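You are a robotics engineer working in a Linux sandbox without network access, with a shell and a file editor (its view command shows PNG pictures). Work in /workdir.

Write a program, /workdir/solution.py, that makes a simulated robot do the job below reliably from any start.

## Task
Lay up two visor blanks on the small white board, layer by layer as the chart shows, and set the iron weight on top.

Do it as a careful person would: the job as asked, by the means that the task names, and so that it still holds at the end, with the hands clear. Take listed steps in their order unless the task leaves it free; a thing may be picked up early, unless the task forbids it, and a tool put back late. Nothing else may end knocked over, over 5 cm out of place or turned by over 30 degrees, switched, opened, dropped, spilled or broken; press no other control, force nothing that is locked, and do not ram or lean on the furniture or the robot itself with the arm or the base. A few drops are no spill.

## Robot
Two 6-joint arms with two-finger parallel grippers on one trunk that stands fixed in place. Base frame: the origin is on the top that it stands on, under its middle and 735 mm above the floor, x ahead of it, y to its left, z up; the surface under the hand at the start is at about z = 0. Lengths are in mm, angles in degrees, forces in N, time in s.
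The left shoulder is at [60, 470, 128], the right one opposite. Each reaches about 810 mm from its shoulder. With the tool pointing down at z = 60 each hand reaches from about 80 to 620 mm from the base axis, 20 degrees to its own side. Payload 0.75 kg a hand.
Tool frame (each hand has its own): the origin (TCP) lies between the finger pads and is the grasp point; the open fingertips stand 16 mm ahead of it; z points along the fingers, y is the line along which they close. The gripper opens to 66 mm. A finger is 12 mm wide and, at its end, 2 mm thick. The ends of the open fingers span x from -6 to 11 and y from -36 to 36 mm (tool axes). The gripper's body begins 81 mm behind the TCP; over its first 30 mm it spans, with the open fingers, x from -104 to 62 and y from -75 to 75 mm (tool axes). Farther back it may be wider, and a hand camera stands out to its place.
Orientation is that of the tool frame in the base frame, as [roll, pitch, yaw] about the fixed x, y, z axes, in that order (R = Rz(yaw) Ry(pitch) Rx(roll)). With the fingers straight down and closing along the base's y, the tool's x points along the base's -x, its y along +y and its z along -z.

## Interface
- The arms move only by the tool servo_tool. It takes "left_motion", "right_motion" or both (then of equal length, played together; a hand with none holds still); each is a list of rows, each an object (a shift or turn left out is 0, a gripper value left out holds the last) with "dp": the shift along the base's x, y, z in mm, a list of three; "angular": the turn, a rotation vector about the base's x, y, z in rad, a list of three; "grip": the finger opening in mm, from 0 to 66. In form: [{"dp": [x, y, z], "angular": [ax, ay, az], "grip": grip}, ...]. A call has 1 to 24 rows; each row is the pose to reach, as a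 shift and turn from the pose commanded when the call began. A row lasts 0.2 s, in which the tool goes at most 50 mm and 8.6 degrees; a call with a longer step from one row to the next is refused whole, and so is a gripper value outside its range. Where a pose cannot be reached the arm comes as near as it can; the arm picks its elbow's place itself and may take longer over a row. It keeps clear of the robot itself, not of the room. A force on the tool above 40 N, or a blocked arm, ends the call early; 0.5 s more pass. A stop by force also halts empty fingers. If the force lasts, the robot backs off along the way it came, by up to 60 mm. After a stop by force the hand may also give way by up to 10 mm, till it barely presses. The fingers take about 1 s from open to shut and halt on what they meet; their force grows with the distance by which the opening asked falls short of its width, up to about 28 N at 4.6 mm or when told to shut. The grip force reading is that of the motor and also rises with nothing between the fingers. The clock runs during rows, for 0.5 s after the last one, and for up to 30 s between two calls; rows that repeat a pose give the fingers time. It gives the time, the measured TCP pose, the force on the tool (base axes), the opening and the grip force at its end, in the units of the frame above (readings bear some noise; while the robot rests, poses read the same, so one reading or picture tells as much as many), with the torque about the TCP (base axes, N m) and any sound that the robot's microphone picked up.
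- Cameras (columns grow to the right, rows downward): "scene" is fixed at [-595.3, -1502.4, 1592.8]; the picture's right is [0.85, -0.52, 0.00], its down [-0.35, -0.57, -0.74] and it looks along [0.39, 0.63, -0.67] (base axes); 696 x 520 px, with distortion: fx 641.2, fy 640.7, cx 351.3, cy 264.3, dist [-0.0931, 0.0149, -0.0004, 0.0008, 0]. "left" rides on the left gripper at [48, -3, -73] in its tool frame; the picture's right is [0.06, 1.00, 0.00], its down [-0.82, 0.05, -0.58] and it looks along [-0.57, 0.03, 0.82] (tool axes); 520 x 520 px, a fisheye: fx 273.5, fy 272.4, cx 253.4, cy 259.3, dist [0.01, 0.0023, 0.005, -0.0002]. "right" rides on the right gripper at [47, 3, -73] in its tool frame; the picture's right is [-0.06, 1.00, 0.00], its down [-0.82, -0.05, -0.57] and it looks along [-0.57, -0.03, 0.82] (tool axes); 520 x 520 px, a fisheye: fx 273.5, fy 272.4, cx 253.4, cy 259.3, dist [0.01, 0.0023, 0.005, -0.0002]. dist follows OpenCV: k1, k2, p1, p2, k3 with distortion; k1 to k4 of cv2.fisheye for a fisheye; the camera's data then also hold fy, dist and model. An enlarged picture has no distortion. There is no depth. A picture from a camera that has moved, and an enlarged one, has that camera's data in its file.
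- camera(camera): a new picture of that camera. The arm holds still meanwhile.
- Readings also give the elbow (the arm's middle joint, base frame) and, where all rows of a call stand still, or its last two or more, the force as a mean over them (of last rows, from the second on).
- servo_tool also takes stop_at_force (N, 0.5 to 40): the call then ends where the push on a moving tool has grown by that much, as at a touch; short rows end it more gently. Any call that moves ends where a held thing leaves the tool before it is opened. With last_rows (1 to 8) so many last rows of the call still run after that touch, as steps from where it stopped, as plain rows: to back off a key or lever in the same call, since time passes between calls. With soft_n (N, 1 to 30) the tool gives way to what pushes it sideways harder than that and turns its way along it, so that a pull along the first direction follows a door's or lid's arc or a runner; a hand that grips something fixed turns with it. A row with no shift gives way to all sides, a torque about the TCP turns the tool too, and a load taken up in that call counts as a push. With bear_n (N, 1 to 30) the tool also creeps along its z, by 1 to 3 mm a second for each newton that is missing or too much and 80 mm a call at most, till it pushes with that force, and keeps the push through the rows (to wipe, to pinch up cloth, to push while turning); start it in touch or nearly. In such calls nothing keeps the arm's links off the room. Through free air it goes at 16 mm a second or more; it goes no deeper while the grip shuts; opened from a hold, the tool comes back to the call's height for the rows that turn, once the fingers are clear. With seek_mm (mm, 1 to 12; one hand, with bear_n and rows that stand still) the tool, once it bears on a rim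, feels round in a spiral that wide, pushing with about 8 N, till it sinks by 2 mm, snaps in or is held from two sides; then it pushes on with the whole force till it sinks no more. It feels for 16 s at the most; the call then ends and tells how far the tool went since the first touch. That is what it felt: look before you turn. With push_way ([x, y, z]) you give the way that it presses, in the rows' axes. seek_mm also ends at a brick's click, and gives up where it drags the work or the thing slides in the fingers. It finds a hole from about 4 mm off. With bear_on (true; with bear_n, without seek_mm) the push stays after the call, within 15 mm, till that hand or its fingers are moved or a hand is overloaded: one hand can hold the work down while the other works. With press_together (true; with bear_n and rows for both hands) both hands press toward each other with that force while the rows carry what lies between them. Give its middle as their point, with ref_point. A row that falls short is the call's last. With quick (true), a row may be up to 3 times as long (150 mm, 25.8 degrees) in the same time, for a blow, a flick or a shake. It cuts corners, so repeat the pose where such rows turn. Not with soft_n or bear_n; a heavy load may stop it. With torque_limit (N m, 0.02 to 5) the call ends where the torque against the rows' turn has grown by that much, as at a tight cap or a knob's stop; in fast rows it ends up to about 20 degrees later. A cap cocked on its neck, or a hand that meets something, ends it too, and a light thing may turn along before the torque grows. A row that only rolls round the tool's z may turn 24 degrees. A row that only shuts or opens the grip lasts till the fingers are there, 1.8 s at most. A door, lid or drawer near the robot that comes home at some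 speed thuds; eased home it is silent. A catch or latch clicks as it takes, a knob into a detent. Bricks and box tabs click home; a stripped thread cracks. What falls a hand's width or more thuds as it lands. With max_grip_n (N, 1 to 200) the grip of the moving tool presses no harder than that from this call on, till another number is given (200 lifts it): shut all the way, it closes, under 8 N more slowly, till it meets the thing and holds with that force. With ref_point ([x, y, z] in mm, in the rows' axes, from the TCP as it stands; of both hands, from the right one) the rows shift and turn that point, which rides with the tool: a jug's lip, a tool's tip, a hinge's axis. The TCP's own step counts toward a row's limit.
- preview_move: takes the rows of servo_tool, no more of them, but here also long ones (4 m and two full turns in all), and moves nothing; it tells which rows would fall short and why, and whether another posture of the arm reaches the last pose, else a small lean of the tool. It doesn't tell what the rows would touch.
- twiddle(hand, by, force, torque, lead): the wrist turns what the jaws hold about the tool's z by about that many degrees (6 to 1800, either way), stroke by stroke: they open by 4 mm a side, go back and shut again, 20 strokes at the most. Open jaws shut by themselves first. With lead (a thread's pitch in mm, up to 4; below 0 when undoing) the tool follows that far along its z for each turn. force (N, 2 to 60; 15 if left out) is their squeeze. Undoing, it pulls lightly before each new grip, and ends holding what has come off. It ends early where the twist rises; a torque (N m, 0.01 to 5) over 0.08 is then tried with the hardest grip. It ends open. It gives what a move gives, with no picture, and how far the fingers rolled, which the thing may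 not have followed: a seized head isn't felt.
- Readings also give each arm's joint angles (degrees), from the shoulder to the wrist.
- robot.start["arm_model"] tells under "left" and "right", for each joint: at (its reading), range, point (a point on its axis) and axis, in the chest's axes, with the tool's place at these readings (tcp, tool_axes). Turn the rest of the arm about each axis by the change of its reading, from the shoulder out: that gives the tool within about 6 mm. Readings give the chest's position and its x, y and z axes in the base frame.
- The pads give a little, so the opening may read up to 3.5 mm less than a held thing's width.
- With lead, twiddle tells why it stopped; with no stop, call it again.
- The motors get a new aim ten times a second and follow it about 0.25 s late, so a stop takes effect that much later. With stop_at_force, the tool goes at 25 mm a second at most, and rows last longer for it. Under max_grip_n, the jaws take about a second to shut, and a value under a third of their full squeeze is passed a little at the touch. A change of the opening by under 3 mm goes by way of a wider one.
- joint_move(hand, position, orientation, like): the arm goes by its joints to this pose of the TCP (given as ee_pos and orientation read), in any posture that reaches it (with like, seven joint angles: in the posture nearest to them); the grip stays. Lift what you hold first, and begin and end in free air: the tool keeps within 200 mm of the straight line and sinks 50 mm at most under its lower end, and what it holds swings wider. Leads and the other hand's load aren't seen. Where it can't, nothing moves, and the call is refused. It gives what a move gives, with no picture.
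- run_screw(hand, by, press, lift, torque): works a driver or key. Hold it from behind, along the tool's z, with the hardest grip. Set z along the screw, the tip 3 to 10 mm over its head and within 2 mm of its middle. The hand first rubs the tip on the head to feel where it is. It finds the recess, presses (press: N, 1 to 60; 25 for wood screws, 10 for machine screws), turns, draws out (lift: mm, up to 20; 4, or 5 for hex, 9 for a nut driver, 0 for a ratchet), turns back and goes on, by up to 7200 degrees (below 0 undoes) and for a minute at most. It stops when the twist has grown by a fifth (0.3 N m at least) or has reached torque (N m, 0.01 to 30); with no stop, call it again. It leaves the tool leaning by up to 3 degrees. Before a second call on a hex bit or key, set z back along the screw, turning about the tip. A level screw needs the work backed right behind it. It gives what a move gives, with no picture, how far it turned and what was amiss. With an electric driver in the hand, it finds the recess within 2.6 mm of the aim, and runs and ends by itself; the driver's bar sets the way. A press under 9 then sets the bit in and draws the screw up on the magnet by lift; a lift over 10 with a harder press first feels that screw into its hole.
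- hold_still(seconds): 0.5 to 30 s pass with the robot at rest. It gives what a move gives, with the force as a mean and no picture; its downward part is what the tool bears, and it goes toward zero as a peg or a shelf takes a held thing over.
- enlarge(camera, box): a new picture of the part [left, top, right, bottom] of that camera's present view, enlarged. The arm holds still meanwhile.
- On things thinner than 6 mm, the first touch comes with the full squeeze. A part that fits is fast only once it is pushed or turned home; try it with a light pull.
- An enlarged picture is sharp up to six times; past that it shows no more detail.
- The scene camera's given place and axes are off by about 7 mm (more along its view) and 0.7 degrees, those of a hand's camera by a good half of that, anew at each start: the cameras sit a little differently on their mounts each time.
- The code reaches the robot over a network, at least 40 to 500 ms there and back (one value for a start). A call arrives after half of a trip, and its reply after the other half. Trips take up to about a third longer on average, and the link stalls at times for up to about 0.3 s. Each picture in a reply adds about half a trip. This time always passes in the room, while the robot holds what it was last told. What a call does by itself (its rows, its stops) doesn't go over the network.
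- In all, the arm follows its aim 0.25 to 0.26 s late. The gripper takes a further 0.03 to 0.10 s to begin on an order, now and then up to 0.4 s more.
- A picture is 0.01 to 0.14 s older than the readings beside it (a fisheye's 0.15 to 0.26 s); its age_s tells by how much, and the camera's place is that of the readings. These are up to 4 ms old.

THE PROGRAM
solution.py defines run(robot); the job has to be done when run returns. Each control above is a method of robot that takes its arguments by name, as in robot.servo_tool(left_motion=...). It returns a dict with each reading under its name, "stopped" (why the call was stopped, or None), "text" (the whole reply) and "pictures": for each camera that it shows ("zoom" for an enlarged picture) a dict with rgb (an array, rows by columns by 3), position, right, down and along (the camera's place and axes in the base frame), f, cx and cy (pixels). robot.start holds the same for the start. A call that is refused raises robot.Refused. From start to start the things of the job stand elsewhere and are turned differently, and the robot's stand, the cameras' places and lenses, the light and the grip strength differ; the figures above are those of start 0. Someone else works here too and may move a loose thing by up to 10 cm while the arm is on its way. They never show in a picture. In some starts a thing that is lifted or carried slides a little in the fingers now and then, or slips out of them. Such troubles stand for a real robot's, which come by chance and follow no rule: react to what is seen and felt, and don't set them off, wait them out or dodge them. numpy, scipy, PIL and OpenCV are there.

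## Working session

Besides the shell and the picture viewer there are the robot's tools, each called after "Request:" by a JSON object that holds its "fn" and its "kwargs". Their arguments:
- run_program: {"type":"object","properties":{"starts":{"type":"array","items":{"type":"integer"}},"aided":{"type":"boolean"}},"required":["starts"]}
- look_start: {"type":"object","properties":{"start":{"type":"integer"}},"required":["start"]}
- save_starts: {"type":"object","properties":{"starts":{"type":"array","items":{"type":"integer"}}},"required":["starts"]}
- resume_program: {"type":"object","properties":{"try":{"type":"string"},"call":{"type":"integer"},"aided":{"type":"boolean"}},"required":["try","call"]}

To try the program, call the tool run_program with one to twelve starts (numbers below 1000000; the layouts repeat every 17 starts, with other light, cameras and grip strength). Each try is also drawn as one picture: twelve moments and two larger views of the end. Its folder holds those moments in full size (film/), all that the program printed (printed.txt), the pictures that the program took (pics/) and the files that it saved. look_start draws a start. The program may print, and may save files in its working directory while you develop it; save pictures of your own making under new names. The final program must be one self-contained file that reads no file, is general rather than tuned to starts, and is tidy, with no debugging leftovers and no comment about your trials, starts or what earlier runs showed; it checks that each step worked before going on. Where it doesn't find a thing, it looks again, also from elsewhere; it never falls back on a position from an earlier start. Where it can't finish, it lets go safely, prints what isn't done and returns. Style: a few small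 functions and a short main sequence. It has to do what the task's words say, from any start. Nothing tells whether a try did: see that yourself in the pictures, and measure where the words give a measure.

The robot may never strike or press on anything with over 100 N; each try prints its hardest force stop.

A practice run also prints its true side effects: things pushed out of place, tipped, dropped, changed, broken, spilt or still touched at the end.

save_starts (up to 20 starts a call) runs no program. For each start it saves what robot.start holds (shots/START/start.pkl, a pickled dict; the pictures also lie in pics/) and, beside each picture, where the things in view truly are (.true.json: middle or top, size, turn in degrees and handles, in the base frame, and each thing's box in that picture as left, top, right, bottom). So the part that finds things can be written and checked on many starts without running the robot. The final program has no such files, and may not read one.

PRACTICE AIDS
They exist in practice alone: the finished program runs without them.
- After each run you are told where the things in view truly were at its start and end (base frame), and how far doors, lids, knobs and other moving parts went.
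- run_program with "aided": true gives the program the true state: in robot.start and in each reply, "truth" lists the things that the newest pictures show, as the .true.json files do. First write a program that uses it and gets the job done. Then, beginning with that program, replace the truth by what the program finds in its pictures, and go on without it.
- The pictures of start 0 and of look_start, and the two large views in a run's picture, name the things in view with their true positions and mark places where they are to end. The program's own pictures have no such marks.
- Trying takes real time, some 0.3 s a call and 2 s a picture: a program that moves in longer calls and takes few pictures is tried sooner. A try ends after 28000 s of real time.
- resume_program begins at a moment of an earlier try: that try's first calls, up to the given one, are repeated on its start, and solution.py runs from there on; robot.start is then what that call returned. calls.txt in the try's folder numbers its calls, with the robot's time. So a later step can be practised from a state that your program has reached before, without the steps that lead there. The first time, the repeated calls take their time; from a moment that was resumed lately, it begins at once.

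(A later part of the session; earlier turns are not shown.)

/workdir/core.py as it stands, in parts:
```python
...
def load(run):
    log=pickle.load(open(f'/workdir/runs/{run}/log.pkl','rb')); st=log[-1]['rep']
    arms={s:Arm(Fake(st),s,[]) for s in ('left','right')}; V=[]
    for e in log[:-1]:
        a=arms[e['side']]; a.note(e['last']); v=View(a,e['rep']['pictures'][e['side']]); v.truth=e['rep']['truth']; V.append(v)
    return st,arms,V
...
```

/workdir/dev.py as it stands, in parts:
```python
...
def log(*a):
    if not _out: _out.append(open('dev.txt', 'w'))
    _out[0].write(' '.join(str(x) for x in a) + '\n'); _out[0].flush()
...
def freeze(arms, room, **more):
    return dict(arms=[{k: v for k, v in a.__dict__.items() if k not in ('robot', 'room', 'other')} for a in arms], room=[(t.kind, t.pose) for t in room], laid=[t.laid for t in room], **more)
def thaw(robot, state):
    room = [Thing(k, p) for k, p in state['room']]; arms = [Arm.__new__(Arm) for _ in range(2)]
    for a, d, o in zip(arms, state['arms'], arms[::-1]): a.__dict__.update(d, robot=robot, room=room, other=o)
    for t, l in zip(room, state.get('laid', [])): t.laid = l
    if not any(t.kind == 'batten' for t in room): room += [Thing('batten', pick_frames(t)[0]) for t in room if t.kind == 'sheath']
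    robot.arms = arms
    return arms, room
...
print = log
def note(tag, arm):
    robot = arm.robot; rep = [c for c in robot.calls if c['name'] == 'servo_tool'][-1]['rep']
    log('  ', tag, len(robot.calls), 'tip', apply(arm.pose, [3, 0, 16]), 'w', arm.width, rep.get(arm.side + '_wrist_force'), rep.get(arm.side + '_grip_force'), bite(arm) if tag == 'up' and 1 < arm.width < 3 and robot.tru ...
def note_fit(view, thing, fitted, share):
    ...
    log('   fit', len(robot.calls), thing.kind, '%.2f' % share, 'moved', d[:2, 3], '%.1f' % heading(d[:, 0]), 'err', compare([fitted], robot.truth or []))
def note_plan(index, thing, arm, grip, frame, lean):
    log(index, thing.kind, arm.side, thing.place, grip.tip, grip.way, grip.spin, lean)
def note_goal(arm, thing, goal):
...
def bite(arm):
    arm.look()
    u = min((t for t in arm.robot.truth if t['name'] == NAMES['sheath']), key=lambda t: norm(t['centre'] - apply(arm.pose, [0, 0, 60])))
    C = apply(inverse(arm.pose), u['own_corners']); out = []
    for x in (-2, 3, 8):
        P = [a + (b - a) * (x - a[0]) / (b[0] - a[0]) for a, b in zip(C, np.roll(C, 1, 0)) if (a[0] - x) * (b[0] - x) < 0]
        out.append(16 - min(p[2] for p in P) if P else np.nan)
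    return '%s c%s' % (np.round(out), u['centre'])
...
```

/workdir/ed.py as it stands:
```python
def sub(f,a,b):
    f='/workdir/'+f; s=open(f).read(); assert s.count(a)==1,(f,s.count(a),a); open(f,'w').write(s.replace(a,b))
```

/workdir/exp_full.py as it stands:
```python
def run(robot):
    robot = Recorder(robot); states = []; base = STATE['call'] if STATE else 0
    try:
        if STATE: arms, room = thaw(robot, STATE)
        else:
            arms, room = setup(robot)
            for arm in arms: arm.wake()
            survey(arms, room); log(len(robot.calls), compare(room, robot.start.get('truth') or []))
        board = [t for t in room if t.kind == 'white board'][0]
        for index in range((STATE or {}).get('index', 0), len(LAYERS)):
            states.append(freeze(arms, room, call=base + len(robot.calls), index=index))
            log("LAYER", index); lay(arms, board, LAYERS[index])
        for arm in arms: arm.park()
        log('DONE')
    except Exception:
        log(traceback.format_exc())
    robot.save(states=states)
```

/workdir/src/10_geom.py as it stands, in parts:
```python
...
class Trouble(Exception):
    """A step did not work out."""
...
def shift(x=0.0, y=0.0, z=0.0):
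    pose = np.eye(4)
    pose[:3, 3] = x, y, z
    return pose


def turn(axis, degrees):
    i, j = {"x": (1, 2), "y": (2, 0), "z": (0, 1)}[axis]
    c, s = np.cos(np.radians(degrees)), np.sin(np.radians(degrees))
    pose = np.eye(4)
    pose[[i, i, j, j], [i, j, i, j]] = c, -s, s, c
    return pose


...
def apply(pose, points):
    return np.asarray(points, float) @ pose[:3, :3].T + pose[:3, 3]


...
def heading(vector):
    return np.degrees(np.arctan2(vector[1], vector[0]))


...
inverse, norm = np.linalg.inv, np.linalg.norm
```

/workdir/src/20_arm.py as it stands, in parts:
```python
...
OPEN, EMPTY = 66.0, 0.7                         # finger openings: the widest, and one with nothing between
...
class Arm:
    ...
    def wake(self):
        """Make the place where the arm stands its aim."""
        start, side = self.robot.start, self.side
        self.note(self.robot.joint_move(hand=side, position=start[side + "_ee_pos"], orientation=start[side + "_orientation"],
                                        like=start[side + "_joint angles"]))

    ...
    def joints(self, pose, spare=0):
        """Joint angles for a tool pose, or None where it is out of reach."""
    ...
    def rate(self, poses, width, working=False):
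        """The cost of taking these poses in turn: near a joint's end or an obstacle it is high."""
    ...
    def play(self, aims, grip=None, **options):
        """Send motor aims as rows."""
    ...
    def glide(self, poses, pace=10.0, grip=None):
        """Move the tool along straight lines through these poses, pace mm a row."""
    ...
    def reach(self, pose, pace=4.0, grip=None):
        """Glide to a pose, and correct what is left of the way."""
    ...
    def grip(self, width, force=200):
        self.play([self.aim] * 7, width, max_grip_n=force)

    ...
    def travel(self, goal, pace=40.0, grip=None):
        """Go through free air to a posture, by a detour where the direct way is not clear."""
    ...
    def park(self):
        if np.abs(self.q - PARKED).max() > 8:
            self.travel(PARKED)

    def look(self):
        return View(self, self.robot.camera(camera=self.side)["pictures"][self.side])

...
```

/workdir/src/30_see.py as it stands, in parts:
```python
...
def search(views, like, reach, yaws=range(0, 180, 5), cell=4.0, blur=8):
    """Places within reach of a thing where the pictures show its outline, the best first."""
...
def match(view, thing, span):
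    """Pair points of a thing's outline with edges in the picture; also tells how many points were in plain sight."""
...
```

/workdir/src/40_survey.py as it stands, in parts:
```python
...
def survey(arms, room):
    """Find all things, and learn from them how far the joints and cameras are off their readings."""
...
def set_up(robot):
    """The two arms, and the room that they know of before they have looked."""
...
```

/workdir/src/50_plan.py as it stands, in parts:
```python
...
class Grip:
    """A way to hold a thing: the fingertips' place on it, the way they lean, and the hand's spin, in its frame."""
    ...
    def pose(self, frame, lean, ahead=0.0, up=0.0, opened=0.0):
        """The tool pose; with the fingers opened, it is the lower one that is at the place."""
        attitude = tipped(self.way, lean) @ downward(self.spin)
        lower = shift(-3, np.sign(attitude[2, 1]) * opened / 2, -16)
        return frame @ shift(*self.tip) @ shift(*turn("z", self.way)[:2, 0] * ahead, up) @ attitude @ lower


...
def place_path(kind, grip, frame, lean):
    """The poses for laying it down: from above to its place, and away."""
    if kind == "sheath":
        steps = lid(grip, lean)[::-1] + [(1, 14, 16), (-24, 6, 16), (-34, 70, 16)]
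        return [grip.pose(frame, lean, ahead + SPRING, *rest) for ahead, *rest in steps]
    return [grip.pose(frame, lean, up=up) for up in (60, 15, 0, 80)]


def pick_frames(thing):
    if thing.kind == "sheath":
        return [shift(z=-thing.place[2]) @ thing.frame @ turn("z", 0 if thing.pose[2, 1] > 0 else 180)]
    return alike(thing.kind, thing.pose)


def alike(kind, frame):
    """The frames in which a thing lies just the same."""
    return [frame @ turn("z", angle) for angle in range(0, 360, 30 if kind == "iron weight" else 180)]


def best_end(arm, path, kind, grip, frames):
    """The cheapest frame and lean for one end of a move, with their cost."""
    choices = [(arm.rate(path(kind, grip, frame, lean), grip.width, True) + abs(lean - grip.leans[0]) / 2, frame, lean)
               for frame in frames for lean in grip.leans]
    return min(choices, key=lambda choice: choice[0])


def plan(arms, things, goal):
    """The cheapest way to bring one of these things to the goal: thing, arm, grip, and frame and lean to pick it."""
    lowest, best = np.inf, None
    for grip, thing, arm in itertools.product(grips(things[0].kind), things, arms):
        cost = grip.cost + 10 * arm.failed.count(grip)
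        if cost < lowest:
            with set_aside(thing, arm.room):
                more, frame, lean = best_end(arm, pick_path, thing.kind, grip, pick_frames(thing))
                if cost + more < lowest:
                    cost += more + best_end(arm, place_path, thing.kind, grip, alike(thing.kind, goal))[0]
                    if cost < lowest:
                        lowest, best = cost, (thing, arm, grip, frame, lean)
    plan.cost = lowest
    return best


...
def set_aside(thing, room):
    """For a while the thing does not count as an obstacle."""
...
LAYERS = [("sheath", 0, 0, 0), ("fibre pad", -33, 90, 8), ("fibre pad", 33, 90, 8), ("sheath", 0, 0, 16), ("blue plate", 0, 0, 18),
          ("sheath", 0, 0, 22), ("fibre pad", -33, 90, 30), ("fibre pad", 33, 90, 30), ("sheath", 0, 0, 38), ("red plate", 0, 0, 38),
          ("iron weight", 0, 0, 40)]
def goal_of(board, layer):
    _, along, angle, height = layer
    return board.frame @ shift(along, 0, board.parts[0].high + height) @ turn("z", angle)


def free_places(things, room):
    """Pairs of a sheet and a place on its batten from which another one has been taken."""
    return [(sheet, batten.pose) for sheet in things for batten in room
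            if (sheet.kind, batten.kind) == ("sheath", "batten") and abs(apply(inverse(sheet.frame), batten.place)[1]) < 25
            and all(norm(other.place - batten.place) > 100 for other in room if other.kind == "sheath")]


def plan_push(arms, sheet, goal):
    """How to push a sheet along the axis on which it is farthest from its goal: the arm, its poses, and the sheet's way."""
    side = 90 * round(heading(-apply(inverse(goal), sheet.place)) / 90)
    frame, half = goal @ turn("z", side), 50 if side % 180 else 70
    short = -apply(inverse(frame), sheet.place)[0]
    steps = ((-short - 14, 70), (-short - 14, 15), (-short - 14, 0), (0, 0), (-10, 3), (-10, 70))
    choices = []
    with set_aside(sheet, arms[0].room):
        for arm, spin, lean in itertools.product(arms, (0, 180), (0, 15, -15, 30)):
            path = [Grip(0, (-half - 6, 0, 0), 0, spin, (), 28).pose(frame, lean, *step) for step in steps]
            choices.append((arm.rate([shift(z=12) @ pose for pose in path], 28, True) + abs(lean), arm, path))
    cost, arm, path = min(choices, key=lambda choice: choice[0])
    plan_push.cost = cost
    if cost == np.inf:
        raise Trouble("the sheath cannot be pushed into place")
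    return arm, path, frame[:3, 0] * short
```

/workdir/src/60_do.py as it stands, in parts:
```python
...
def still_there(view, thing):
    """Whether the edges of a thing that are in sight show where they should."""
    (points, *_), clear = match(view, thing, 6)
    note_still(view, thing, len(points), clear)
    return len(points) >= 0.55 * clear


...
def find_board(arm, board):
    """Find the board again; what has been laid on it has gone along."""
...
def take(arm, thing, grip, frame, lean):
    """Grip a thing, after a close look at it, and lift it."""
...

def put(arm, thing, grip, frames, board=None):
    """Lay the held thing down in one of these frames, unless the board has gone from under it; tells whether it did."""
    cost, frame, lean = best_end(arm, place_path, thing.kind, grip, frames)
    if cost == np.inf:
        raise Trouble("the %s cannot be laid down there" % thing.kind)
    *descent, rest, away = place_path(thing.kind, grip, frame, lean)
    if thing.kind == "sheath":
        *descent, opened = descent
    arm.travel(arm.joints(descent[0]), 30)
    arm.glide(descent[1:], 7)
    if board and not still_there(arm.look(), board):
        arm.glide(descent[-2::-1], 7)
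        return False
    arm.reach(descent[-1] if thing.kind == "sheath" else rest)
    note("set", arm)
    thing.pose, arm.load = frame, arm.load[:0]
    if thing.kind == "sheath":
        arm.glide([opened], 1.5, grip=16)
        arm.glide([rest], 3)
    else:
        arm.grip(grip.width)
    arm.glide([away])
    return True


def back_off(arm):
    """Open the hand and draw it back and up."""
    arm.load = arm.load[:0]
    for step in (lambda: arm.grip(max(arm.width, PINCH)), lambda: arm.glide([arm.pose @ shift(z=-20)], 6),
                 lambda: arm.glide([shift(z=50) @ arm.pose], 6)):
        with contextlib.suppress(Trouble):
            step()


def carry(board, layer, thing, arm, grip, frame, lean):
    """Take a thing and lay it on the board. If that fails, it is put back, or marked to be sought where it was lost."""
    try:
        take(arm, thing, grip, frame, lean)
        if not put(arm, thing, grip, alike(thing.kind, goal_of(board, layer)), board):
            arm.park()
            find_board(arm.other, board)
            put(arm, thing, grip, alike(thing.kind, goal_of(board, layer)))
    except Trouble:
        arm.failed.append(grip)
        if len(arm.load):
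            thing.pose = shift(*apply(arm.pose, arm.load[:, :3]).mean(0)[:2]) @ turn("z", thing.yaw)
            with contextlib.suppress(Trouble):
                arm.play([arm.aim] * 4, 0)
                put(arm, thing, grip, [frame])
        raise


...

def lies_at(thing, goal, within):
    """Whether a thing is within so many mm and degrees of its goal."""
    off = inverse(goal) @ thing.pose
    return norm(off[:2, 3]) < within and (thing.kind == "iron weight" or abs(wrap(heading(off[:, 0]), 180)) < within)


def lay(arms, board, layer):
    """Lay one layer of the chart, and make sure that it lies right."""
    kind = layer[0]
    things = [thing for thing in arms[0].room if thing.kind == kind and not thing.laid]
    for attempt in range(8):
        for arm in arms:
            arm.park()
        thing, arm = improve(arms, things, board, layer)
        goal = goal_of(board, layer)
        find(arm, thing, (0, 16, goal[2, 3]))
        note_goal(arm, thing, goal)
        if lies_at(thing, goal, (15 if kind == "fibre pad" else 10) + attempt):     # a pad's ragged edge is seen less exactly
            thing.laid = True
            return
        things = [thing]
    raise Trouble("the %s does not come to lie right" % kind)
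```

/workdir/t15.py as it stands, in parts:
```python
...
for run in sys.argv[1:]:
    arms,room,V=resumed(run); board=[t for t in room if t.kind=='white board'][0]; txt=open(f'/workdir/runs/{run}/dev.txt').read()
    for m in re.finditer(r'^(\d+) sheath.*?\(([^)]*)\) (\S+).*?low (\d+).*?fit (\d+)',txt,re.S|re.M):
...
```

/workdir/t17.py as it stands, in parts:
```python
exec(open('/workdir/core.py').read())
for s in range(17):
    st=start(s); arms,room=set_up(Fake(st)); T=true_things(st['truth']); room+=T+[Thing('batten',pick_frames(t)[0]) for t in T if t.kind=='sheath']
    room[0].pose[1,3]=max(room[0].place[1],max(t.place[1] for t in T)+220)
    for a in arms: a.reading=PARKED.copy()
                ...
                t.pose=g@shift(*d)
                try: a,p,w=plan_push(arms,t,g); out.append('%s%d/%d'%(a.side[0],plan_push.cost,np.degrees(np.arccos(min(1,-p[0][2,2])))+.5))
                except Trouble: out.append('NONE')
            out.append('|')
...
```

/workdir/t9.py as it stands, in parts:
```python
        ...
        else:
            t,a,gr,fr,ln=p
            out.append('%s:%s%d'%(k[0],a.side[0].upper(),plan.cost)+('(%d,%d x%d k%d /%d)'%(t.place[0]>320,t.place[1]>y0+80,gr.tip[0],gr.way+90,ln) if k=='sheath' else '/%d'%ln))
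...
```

```bash
cd /workdir; python3 - <<'E'
from ed import sub
f='src/60_do.py'
s=open(f).read()
a=s.index('def put('); b=s.index('def back_off(')
s=s[:a]+'''def put(arm, thing, grip, frames, board=None):
    """Lay the held thing down in one of these frames, unless the board has gone from under it; tells whether it did."""
    cost, frame, lean = best_end(arm, place_path, thing.kind, grip, frames)
    if cost == np.inf:
        raise Trouble("the %s cannot be laid down there" % thing.kind)
    path = place_path(thing.kind, grip, frame, lean)
    near, rest = (3, 3) if thing.kind == "sheath" else (1, 2)
    arm.travel(arm.joints(path[0]), 30)
    arm.glide(path[1:near + 1], 7)
    if board and not still_there(arm.look(), board):
        arm.glide(path[near - 1::-1], 7)
        return False
    arm.reach(path[rest])
    note("set", arm)
    thing.pose, arm.load = frame, arm.load[:0]
    if thing.kind == "sheath":
        arm.glide([path[4]], 1.5, grip=16)
        arm.glide([path[5]], 3)
    else:
        arm.grip(grip.width)
    arm.glide(path[-1:])
    return True


'''+s[b:]
a=s.index('def carry('); b=s.index('def lies_at(')
s=s[:a]+'''def carry(arm, thing, grip, frame, lean, board, layer):
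    """Take a thing and lay it on the board. If that fails, it is put back, or marked to be sought where it was lost."""
    try:
        take(arm, thing, grip, frame, lean)
        if not put(arm, thing, grip, alike(thing.kind, goal_of(board, layer)), board):
            arm.park()
            find_board(arm.other, board)
            put(arm, thing, grip, alike(thing.kind, goal_of(board, layer)))
    except Trouble:
        arm.failed.append(grip)
        if len(arm.load):
            where = thing.put(*apply(arm.pose, arm.load[:, :3]).mean(0)[:2], thing.yaw).pose
            with contextlib.suppress(Trouble):
                arm.play([arm.aim] * 4, 0)
                home = thing.pose
                put(arm, thing, grip, pick_frames(thing))
                where = home
            thing.pose = where
        raise


def push(arm, sheet, path, width, way):
    """Push a sheet by its edge with both fingertips."""
    arm.travel(arm.joints(path[0]), grip=width)
    arm.glide([path[1]])
    arm.reach(path[2])
    note("behind", arm)
    arm.glide(path[3:5], 5)
    note("pushed", arm)
    sheet.pose = shift(*way) @ sheet.pose
    arm.glide(path[5:])


def improve(arms, things, board, layer):
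    """Make a move that brings one of these things towards its place; returns the arm and the thing."""
    goal, room = goal_of(board, layer), arms[0].room
    if layer[0] == "sheath" and things[0].place[2] > 12:
        move, chosen = push, plan_push(arms, things[0], goal)
    else:
        move, chosen = functools.partial(carry, board=board, layer=layer), plan(arms, things, goal)
        for sheet, place in free_places(things, room):      # a sheet that the chart shields goes along its batten first
            if chosen is None:
                move, chosen = push, plan_push(arms, sheet, place)
    if chosen is None:
        print("No way to move the", layer[0])
        return min(arms, key=lambda arm: norm(arm.shoulder - things[0].place)), things[0]
    arm, thing = chosen[:2]
    note_plan(*chosen)
    with set_aside(thing, room):
        try:
            move(*chosen)
        except Trouble as trouble:
            print("Trying again:", trouble)
            back_off(arm)
    return arm, thing


'''+s[b:]
s=s.replace('thing, arm = improve(','arm, thing = improve(')
open(f,'w').write(s)
f='src/50_plan.py'
s=open(f).read()
a=s.index('def plan_push(')
s=s[:a]+'''def plan_push(arms, sheet, goal):
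    """How to push a sheet along the axis on which it is farthest from its goal: arm, sheet, poses, opening and the sheet's way."""
    side = 90 * round(heading(-apply(inverse(goal), sheet.place)) / 90)
    frame, half = goal @ turn("z", side), 50 if side % 180 else 70
    short = -apply(inverse(frame), sheet.place)[0]
    steps = ((-short - 14, 70), (-short - 14, 15), (-short - 14, 0), (0, 0), (-10, 3), (-10, 70))
    lowest, best = np.inf, None
    with set_aside(sheet, arms[0].room):
        for arm, spin, lean, width in itertools.product(arms, (0, 180), (0, 15, -15, 30), (28, OPEN)):
            path = [Grip(0, (-half - 6, 0, 0), 0, spin, (), width).pose(frame, lean, *step) for step in steps]
            cost = arm.rate([shift(z=12) @ pose for pose in path], width, True) + abs(lean) + width / 4
            if cost < lowest:
                lowest, best = cost, (arm, sheet, path, width, frame[:3, 0] * short)
    plan_push.cost = lowest
    return best
'''
s=s.replace("lowest, best = cost, (thing, arm, grip, frame, lean)","lowest, best = cost, (arm, thing, grip, frame, lean)").replace("goal: thing, arm, grip, and","goal: arm, thing, grip, and")
open(f,'w').write(s)
sub('dev.py','''def note_plan(index, thing, arm, grip, frame, lean):
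    log(index, thing.kind, arm.side, thing.place, grip.tip, grip.way, grip.spin, lean)''','''def note_plan(arm, thing, grip, frame, lean):
    if isinstance(grip, list): log('PUSH', arm.side, thing.place, frame, lean)
    else: log('TAKE', thing.kind, arm.side, thing.place, grip.tip, grip.way, grip.spin, lean)''')
sub('dev.py',"if k not in ('robot', 'room', 'other')}","if k not in ('robot', 'room', 'other', 'failed')}")
sub('dev.py',"robot=robot, room=room, other=o)","robot=robot, room=room, other=o, failed=[])")
sub('dev.py',"bite(arm) if tag == 'up' and 1 < arm.width < 3 and robot.truth else ''","''")
sub('t9.py','t,a,gr,fr,ln=p','a,t,gr,fr,ln=p')
sub('t17.py','''try: a,p,w=plan_push(arms,t,g); out.append('%s%d/%d'%(a.side[0],plan_push.cost,np.degrees(np.arccos(min(1,-p[0][2,2])))+.5))
                except Trouble: out.append('NONE')''','''try: a,_,p,w,_=plan_push(arms,t,g); out.append('%s%d/%d/%d'%(a.side[0],plan_push.cost,np.degrees(np.arccos(min(1,-p[0][2,2])))+.5,w))
                except TypeError: out.append('NONE')''')
E
cat > src/70_main.py <<'E'


# ---------------------------------------------------------------- the job

def run(robot):
    arms, room = set_up(robot)
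    left = list(LAYERS)
    try:
        for arm in arms:
            arm.wake()
        survey(arms, room)
        board = next(thing for thing in room if thing.kind == "white board")
        while left:
            lay(arms, board, left[0])
            left.pop(0)
        print("Both blanks are laid up, with the weight on top.")
    except (Trouble, robot.Refused) as trouble:
        print("Stopped: %s. Not laid: %s." % (trouble, ", ".join(layer[0] for layer in left)))
    for arm in arms:
        with contextlib.suppress(Trouble):
            arm.park()
E
cp exp_full.py exp.py; python3 t17.py | head -5; python3 build.py
```

```text
0 r8/0/28 l8/0/28 r8/0/28 l8/0/28 | r7/0/28 l7/0/28 r7/0/28 l7/0/28 | r21/0/66 l21/0/66 r7/0/28 r7/0/28 | r11/0/28 l10/0/28 r7/0/28 l7/0/28 |
1 r8/0/28 l8/0/28 l8/0/28 l8/0/28 | l7/0/28 l7/0/28 l7/0/28 l7/0/28 | r21/0/66 l21/0/66 l7/0/28 l7/0/28 | r11/0/28 l10/0/28 l7/0/28 l7/0/28 |
2 r8/0/28 l8/0/28 l8/0/28 r8/0/28 | r7/0/28 l7/0/28 l7/0/28 l7/0/28 | r21/0/66 l21/0/66 l7/0/28 r7/0/28 | r10/0/28 l10/0/28 l7/0/28 l7/0/28 |
3 r17/0/28 l8/0/28 r8/0/28 r8/0/28 | r15/0/28 l7/0/28 r7/0/28 l7/0/28 | r30/0/66 r21/0/66 r7/0/28 r7/0/28 | r19/0/28 l10/0/28 r7/0/28 l7/0/28 |
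4 l8/0/28 l8/0/28 l8/0/28 l8/0/28 | l7/0/28 l7/0/28 l7/0/28 l7/0/28 | l21/0/66 l21/0/66 l7/0/28 l7/0/28 | l10/0/28 l10/0/28 l7/0/28 l7/0/28 |
```

```bash
cd /workdir; cat > sm.py <<'E'
# short summary of runs: sm.py PREFIX
import sys,glob,re
for d in sorted(g for p in sys.argv[1:] for g in glob.glob(f'/workdir/runs/{p}*')):
    print('==',d.split('/')[-1]); line=''
    for l in open(d+'/dev.txt'):
        l=re.sub(r'\s+',' ',l.strip()).replace('[ ','[').replace(' ]',']'); w=l.split(' ')
        if w[0]=='LAYER': print(line); line=w[1]+':'
        elif w[0]=='TAKE': line+=' T'+re.search(r' (l|r)(eft|ight) ',l).group(1).upper()
        elif w[0]=='PUSH': line+=' PUSH'
        elif w[0]=='up': line+=' w'+re.search(r' w (\S+)',l).group(1)
        elif w[0]=='still': line+=' (%s/%s)'%tuple(w[-2:])
        elif w[0]=='fit': line+=' f'+re.search(r' (\d\.\d\d) moved',l).group(1)[1:]
        elif w[0]=='SEEN':
            m=re.match(r'SEEN \[(\S+) (\S+) \S+\] (\S+) TRUE ?(?:off goal \[(\S+) (\S+) (\S+)\] yaw (\S+) tilt (\S+))?',l)
            line+=' seen %.0f,%.0f/%.0f'%tuple(float(x) for x in m.groups()[:3])
            if m.group(4): line+=' true %.0f,%.0f,%.0f/%.0f t%.0f;'%tuple(float(x) for x in m.groups()[3:])
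        elif w[0] in('under','down','shut','set','behind','pushed'): pass
        elif w[0]=='!!': line+=' !!'+w[2]
        elif w[0].isdigit() and '|' in l:
            e=[[float(x) for x in re.search(r'\[(.*)\]',p).group(1).split()] for p in l.split('|') if 'chart' not in p]
            line+='survey %s calls, worst xy %.1f'%(w[0],max(max(abs(x[0]),abs(x[1])) for x in e))
        else: line+='\n    '+l[:150]+'\n    '
    print(line)
E
python3 sm.py 024 | head -5
```

```text
== 024_start3

0:
    0 sheath left [257.6 364.3 5.9] (62, 42, 2) -135 -45 38
     f.00 w1.6 (22/27) f.96 seen -4,0/-4 true -4,0,0/-4 t0; f.96 seen -2,2/-3 true -2,2,0/-3 t0; f.95 seen -5,-2/-1 true -4,-1,0/-1 t0;
```

Request:
{"fn": "run_program", "kwargs": {"starts": [8,4,7,13], "aided": true}}

```text
start 8: the program ran to its end; ended at 712 s after 306 calls; force stops 0; side effects: none; picture: runs/026_start8/film.png
truly, at the start (base frame, mm): sheath piece middle [255.0, 295.0, 7.0], its own corners [[305.0, 226.0, 12.0], [305.0, 365.0, 12.0], [207.0, 366.0, 1.0], [206.0, 224.0, 1.0]], 100% lying open; sheath piece middle [255.0, 465.0, 7.0], its own corners [[305.0, 395.0, 12.0], [304.0, 535.0, 12.0], [205.0, 535.0, 1.0], [204.0, 394.0, 1.0]], 100% lying open; sheath piece middle [395.0, 295.0, 7.0], its own corners [[445.0, 224.0, 12.0], [443.0, 365.0, 12.0], [346.0, 365.0, 1.0], [346.0, 225.0, 1.0]], 100% lying open; sheath piece middle [394.0, 465.0, 7.0], its own corners [[445.0, 395.0, 12.0], [444.0, 535.0, 12.0], [344.0, 536.0, 1.0], [344.0, 395.0, 1.0]], 100% lying open; fibre pad middle [430.0, 160.0, 7.0]; fibre pad middle [430.0, 65.0, 7.0]; fibre pad middle [430.0, -30.0, 7.0]; fibre pad middle [405.0, -126.0, 7.0]; blue parting plate middle [148.0, -146.0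, 11.0], turned -72.0 degrees; red press plate middle [467.0, -332.0, 13.0], turned -107.0 degrees; iron weight middle [197.0, -320.0, 23.0], turned 147.0 degrees; small white board middle [245.0, 98.0, 8.0], turned -92.0 degrees; layer chart middle [592.0, 62.0, 133.0], turned -92.0 degrees
truly, at the end (base frame, mm): sheath piece middle [245.0, 98.0, 26.0], its own corners [[199.0, 171.0, 27.0], [190.0, 32.0, 27.0], [289.0, 25.0, 25.0], [301.0, 165.0, 25.0]], 100% lying open; sheath piece middle [243.0, 94.0, 42.0], its own corners [[292.0, 22.0, 42.0], [293.0, 163.0, 40.0], [195.0, 164.0, 44.0], [193.0, 25.0, 43.0]], 100% lying open; sheath piece middle [252.0, 97.0, 32.0], its own corners [[202.0, 167.0, 33.0], [201.0, 28.0, 33.0], [302.0, 26.0, 31.0], [303.0, 167.0, 31.0]], 100% lying open; fibre pad middle [242.0, 130.0, 37.0]; blue parting plate middle [244.0, 98.0, 38.0], turned 88.0 degrees; red press plate middle [244.0, 96.0, 55.0], turned 88.0 degrees; iron weight middle [247.0, 98.0, 75.0], turned -97.0 degrees; small white board middle [245.0, 98.0, 8.0], turned -92.0 degrees

start 4: the program ran to its end; ended at 836 s after 364 calls; force stops 0; side effects: none; picture: runs/026_start4/film.png
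truly, at the start (base frame, mm): sheath piece middle [255.0, 345.0, 7.0], its own corners [[305.0, 276.0, 12.0], [305.0, 415.0, 12.0], [207.0, 416.0, 1.0], [206.0, 274.0, 1.0]], 100% lying open; sheath piece middle [255.0, 515.0, 7.0], its own corners [[305.0, 445.0, 12.0], [304.0, 585.0, 12.0], [205.0, 585.0, 1.0], [204.0, 444.0, 1.0]], 100% lying open; sheath piece middle [395.0, 345.0, 7.0], its own corners [[445.0, 274.0, 12.0], [443.0, 414.0, 12.0], [346.0, 414.0, 1.0], [346.0, 275.0, 1.0]], 100% lying open; sheath piece middle [395.0, 515.0, 7.0], its own corners [[445.0, 445.0, 12.0], [444.0, 584.0, 12.0], [344.0, 586.0, 1.0], [344.0, 445.0, 1.0]], 100% lying open; fibre pad middle [430.0, 210.0, 7.0]; fibre pad middle [430.0, 115.0, 7.0]; fibre pad middle [430.0, 20.0, 7.0]; fibre pad middle [405.0, -76.0, 7.0]; blue parting plate middle [207.0, -114.0, 11.0], turned 127.0 degrees; red press plate middle [375.0, -328.0, 13.0], turned -9.0 degrees; iron weight middle [136.0, -344.0, 23.0], turned 1.0 degrees; small white board middle [246.0, 180.0, 8.0], turned 178.0 degrees; layer chart middle [600.0, 141.0, 133.0], turned -96.0 degrees
truly, at the end (base frame, mm): sheath piece middle [247.0, 181.0, 31.0], its own corners [[317.0, 229.0, 32.0], [178.0, 233.0, 31.0], [175.0, 134.0, 31.0], [317.0, 129.0, 32.0]], 100% lying open; sheath piece middle [242.0, 182.0, 17.0], its own corners [[318.0, 223.0, 17.0], [179.0, 241.0, 17.0], [166.0, 142.0, 17.0], [305.0, 122.0, 17.0]], 100% lying open; sheath piece middle [245.0, 178.0, 54.0], its own corners [[319.0, 224.0, 55.0], [178.0, 230.0, 53.0], [174.0, 132.0, 53.0], [313.0, 126.0, 54.0]], 100% lying open; sheath piece middle [236.0, 181.0, 38.0], its own corners [[313.0, 221.0, 38.0], [175.0, 241.0, 37.0],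 [159.0, 142.0, 37.0], [298.0, 120.0, 39.0]], 100% lying open; fibre pad middle [279.0, 179.0, 45.0]; fibre pad middle [212.0, 180.0, 23.0]; fibre pad middle [280.0, 179.0, 24.0]; fibre pad middle [210.0, 182.0, 45.0]; blue parting plate middle [245.0, 182.0, 44.0], turned -2.0 degrees; red press plate middle [239.0, 179.0, 67.0], turned -2.0 degrees; iron weight middle [136.0, -344.0, 23.0], turned 1.0 degrees; small white board middle [246.0, 180.0, 8.0], turned 178.0 degrees

start 7: the program ran to its end; ended at 756 s after 312 calls; force stops 0; side effects: none; picture: runs/026_start7/film.png
truly, at the start (base frame, mm): sheath piece middle [255.0, 245.0, 7.0], its own corners [[305.0, 176.0, 12.0], [305.0, 315.0, 12.0], [207.0, 316.0, 1.0], [206.0, 174.0, 1.0]], 100% lying open; sheath piece middle [255.0, 415.0, 7.0], its own corners [[305.0, 345.0, 12.0], [304.0, 485.0, 12.0], [205.0, 485.0, 1.0], [204.0, 344.0, 1.0]], 100% lying open; sheath piece middle [395.0, 245.0, 7.0], its own corners [[445.0, 174.0, 12.0], [443.0, 314.0, 12.0], [346.0, 314.0, 1.0], [346.0, 175.0, 1.0]], 100% lying open; sheath piece middle [395.0, 415.0, 7.0], its own corners [[445.0, 345.0, 12.0], [444.0, 484.0, 12.0], [344.0, 486.0, 1.0], [344.0, 345.0, 1.0]], 100% lying open; fibre pad middle [430.0, 110.0, 7.0]; fibre pad middle [430.0, 15.0, 7.0]; fibre pad middle [430.0, -80.0, 7.0]; fibre pad middle [405.0, -176.0, 7.0]; blue parting plate middle [246.0, -244.0, 11.0], turned 154.0 degrees; red press plate middle [526.0, -365.0, 13.0], turned 55.0 degrees; iron weight middle [243.0, -403.0, 23.0], turned 53.0 degrees; small white board middle [248.0, 35.0, 8.0], turned 107.0 degrees; layer chart middle [597.0, 102.0, 133.0], turned -95.0 degrees
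truly, at the end (base frame, mm): sheath piece middle [240.0, 29.0, 17.0], its own corners [[308.0, -22.0, 17.0], [268.0, 110.0, 17.0], [173.0, 83.0, 17.0], [214.0, -53.0, 17.0]], 100% lying open; sheath piece middle [245.0, 33.0, 26.0], its own corners [[313.0, -20.0, 25.0], [273.0, 114.0, 25.0], [178.0, 86.0, 27.0], [215.0, -49.0, 27.0]], 100% lying open; sheath piece middle [248.0, 36.0, 42.0], its own corners [[314.0, -20.0, 40.0], [278.0, 116.0, 41.0], [183.0, 91.0, 44.0], [218.0, -44.0, 42.0]], 100% lying open; sheath piece middle [242.0, 37.0, 32.0], its own corners [[311.0, -14.0, 31.0], [268.0, 118.0, 32.0], [172.0, 89.0, 34.0], [215.0, -46.0, 33.0]], 100% lying open; fibre pad middle [237.0, 68.0, 37.0]; fibre pad middle [261.0, 5.0, 37.0]; blue parting plate middle [247.0, 36.0, 38.0], turned 106.0 degrees; red press plate middle [251.0, 34.0, 55.0], turned 107.0 degrees; iron weight middle [250.0, 36.0, 75.0], turned -143.0 degrees; small white board middle [248.0, 35.0, 8.0], turned 107.0 degrees

start 13: the program ran to its end; ended at 930 s after 399 calls; force stops 0; side effects: none; picture: runs/026_start13/film.png
truly, at the start (base frame, mm): sheath piece middle [255.0, 195.0, 7.0], its own corners [[305.0, 126.0, 12.0], [305.0, 265.0, 12.0], [207.0, 266.0, 1.0], [206.0, 124.0, 1.0]], 100% lying open; sheath piece middle [255.0, 365.0, 7.0], its own corners [[305.0, 295.0, 12.0], [304.0, 435.0, 12.0], [205.0, 435.0, 1.0], [204.0, 294.0, 1.0]], 100% lying open; sheath piece middle [395.0, 195.0, 7.0], its own corners [[445.0, 124.0, 12.0], [443.0, 264.0, 12.0], [346.0, 264.0, 1.0], [346.0, 125.0, 1.0]], 100% lying open; sheath piece middle [395.0, 365.0, 7.0], its own corners [[445.0, 295.0, 12.0], [444.0, 434.0, 12.0], [344.0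, 436.0, 1.0], [344.0, 295.0, 1.0]], 100% lying open; fibre pad middle [430.0, 60.0, 7.0]; fibre pad middle [430.0, -35.0, 7.0]; fibre pad middle [430.0, -130.0, 7.0]; fibre pad middle [405.0, -226.0, 7.0]; blue parting plate middle [237.0, -253.0, 11.0], turned 180.0 degrees; red press plate middle [550.0, -339.0, 13.0], turned -166.0 degrees; iron weight middle [255.0, -486.0, 23.0], turned 113.0 degrees; small white board middle [188.0, -51.0, 8.0], turned 62.0 degrees; layer chart middle [580.0, -36.0, 133.0], turned -90.0 degrees
truly, at the end (base frame, mm): sheath piece middle [185.0, -52.0, 26.0], its own corners [[198.0, -136.0, 24.0], [262.0, -13.0, 25.0], [175.0, 34.0, 28.0], [108.0, -92.0, 27.0]], 100% lying open; sheath piece middle [179.0, -60.0, 32.0], its own corners [[195.0, -145.0, 30.0], [254.0, -17.0, 32.0], [164.0, 25.0, 34.0], [102.0, -102.0, 33.0]], 100% lying open; sheath piece middle [187.0, -56.0, 17.0], its own corners [[205.0, -141.0, 17.0], [259.0, -13.0, 17.0], [170.0, 27.0, 17.0], [116.0, -99.0, 17.0]], 100% lying open; sheath piece middle [185.0, -58.0, 42.0], its own corners [[200.0, -143.0, 38.0], [260.0, -18.0, 36.0], [171.0, 28.0, 46.0], [110.0, -98.0, 47.0]], 100% lying open; fibre pad middle [193.0, -27.0, 37.0]; fibre pad middle [163.0, -85.0, 37.0]; blue parting plate middle [189.0, -49.0, 38.0], turned 62.0 degrees; red press plate middle [191.0, -50.0, 55.0], turned 62.0 degrees; iron weight middle [191.0, -52.0, 75.0], turned 92.0 degrees; small white board middle [188.0, -51.0, 8.0], turned 62.0 degrees
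```

```bash
cd /workdir; python3 sm.py 026
```

```text
== 026_start13
survey 74 calls, worst xy 6.0
0: TL f.95 w1.7 (29/29) f.64 seen -5,-4/5 true -9,-3,0/5 t0;
1: TR f.86 w4.2 (31/33) f.72 seen -2,-7/-2 true 1,4,-6/-1 t0;
2: TR f.92 w4.8 (21/21) f.53 seen 1,-7/12 true -0,1,-6/-1 t0;
3: TL f.00 w1.9 (26/31) f.00 seen -3,1/0 true -6,2,1/0 t1;
4: TR f.85 w5.1 (26/27) f.82 seen 1,0/-0 true -2,0,0/-1 t0;
5: TL f.00 w1.3 (8/33) f.74 f.93 seen -8,-2/4 true -11,-2,0/4 t0;
6: TR f.89 w4.8 (15/28) f.83 f.72 seen -2,-7/2 true -0,5,-6/2 t0;
7:
    No way to move the fibre pad
     f.89 seen -162,-179/29 true -0,71,-6/2 t0; TL f.97 w6.1 (37/39) f.67 seen 4,-3/2 true 1,4,-6/-0 t1;
8: TL f.96 w1.3 (32/37) f.68 seen -7,1/2 true -11,1,1/2 t1;
9: TR f.98 w13.1 (37/47) f.94 seen 3,1/-0 true -1,0,-1/0 t0;
10: TR f.88 !!341
    Trying again: the right hand holds nothing
     f.75 seen -360,-273/-64 true -364,-272,-56/61 t0; TR f.21
    Trying again: the iron weight has been moved
     f.00 f.92 seen -418,-123/-42 true -430,-250,-56/61 t0;
    No way to move the iron weight
     f.08 f.87 seen -426,-251/-72 true -430,-250,-56/61 t0; TR f.71 !!376
    Trying again: the right hand holds nothing
     f.79 seen -413,-258/-83 true -417,-257,-56/68 t0; TR f.93 w21.3 (34/40) f.92 seen 1,-4/-3 true -2,-4,-8/30 t0;
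    DONE
    
== 026_start4
survey 67 calls, worst xy 4.8
0: TL f.91 w1.7 (24/25) f.89 seen -2,4/-6 true 0,1,0/-6 t0;
1: TL f.92 w4.4 (38/38) f.78 seen 7,-6/-4 true -3,-3,-6/-1 t0;
2: TL f.81 w3.4 (44/44) f.72 seen 1,-1/-5 true -1,-6,-6/-3 t0;
3: TL f.98 w1.7 (22/25) f.89 seen 2,2/-1 true 5,-0,1/0 t0;
4: TL f.69 w5.0 (27/31) f.88 seen -0,2/-1 true 3,1,-1/-0 t0;
5: TL f.70 w1.9 (18/27) f.95 seen -4,-0/-7 true -2,-2,0/-7 t1;
6: TR f.90 w6.3 (46/48) f.64 seen -7,-1/-12 true -0,-1,-6/-7 t1;
7: TL f.89 w5.0 (40/49) f.53 seen -1,1/-4 true -0,-4,-6/0 t2;
8: TL f.80 w1.5 (26/33) f.75 seen 1,-1/-1 true 5,-3,1/-0 t1;
9: TR f.75 w13.2 (11/48) f.71 f.95 seen -3,-2/-0 true -2,-1,0/0 t0;
10: TR !!295
    Trying again: the right arm fell short
     f.79 seen -83,-526/1 true -83,-528,-56/3 t0; TR !!303
    Trying again: the right arm fell short
     f.67 seen -84,-526/1 true -83,-528,-56/3 t0; TR !!312
    Trying again: the right arm fell short
     f.83 seen -84,-527/1 true -83,-528,-56/3 t0; TR !!322
    Trying again: the right arm fell short
     f.71 seen -83,-527/1 true -83,-528,-56/3 t0; TR !!331
    Trying again: the right arm fell short
     f.79 seen -84,-525/1 true -83,-528,-56/3 t0; TR !!339
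    Trying again: the right arm fell short
     f.79 seen -84,-526/-1 true -83,-528,-56/3 t0; TR !!348
    Trying again: the right arm fell short
     f.75 seen -84,-527/-5 true -83,-528,-56/3 t0; TR !!358
    Trying again: the right arm fell short
     f.71 seen -84,-527/-5 true -83,-528,-56/3 t0;
    Traceback (most recent call last):
    
    File "solution.py", line 1140, in run
    
    log("LAYER", index); lay(arms, board, LAYERS[index])
    
    ~~~^^^^^^^^^^^^^^^^^^^^^^^^^^^^
    
    File "solution.py", line 1009, in lay
    
    raise Trouble("the %s does not come to lie right" % kind)
    
    <run_path>.Trouble: the iron weight does not come to lie right
    
    
    
== 026_start7
survey 72 calls, worst xy 11.0
0: TL f.95 w2.0 (26/26) f.94 seen -3,9/-0 true -6,11,0/-1 t0;
1: TR f.94 w4.0 (28/30) f.78 seen 5,-4/4 true 5,1,-6/1 t0;
2: TR f.89 w3.2 (40/40) f.58 seen 1,-1/-1 true 1,0,-6/-2 t0;
3: TL f.98 w1.8 (23/26) f.96 seen -0,4/-1 true -4,6,0/-2 t0;
4: TR f.88 w5.0 (23/25) f.83 seen 1,1/-0 true -1,3,0/-2 t0;
5: TL f.70 w1.6 (17/27) f.00 seen -0,6/1 true -3,8,0/0 t0;
6: TL f.94 w5.0 (25/29) f.56 seen 7,-4/1 true -1,2,-6/-2 t0;
7: TL f.89 w5.0 (45/48) f.69 seen 1,-10/1 true 2,2,-6/-2 t0;
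8: PUSH f.95 seen 325,-250/-14 true 1,8,-16/1 t0; TL f.96 w1.6 (25/29) f.65 seen 1,2/-2 true -2,3,1/-2 t1;
9: TR f.95 w13.2 (38/52) f.84 seen -2,-1/-0 true -4,2,0/-0 t0;
10: TR f.92 w21.2 (38/58) f.00 seen -1,-1/60 true -2,-0,-5/-70 t0;
    DONE
    
== 026_start8
survey 68 calls, worst xy 4.5
0: TL f.96 w1.9 (23/23) f.57 seen 0,-4/0 true 2,-4,0/0 t0;
1: TL f.97 w4.1 (20/20) f.72 seen -2,1/-1 true 1,-0,-6/-0 t0;
2: TL f.92 w5.9 (19/19) f.69 seen -1,-7/-0 true -1,0,-6/-5 t0;
3: TL f.98 w1.9 (15/22) f.95 seen -0,-0/-2 true 0,-3,1/-2 t0;
4: TL f.87 w5.2 (22/23) f.84 seen 1,0/0 true 1,-2,0/0 t0;
5: TL f.98 w1.9 (16/22) f.98 seen -3,-8/1 true -1,-10,0/2 t0;
6: TR f.86 w5.2 (27/31) f.75 seen -5,11/1 true -5,-1,-6/-6 t0;
7: TL f.83 w4.8 (32/35) f.67 seen -8,-5/1 true 1,1,-6/-1 t2;
8: TL f.93 w1.9 (22/30) f.84 seen -4,-3/1 true -5,-1,1/2 t1;
9: TR f.86 w13.3 (34/45) f.00 seen -2,2/0 true -3,-1,0/0 t0;
10: TR f.16
    Trying again: the iron weight has been moved
     f.08 f.95 seen -353,72/-86 true -354,70,-56/60 t0; TR f.83 w21.8 (53/57) f.00 seen -2,-1/29 true -0,-4,-5/-5 t0;
    DONE
    
```

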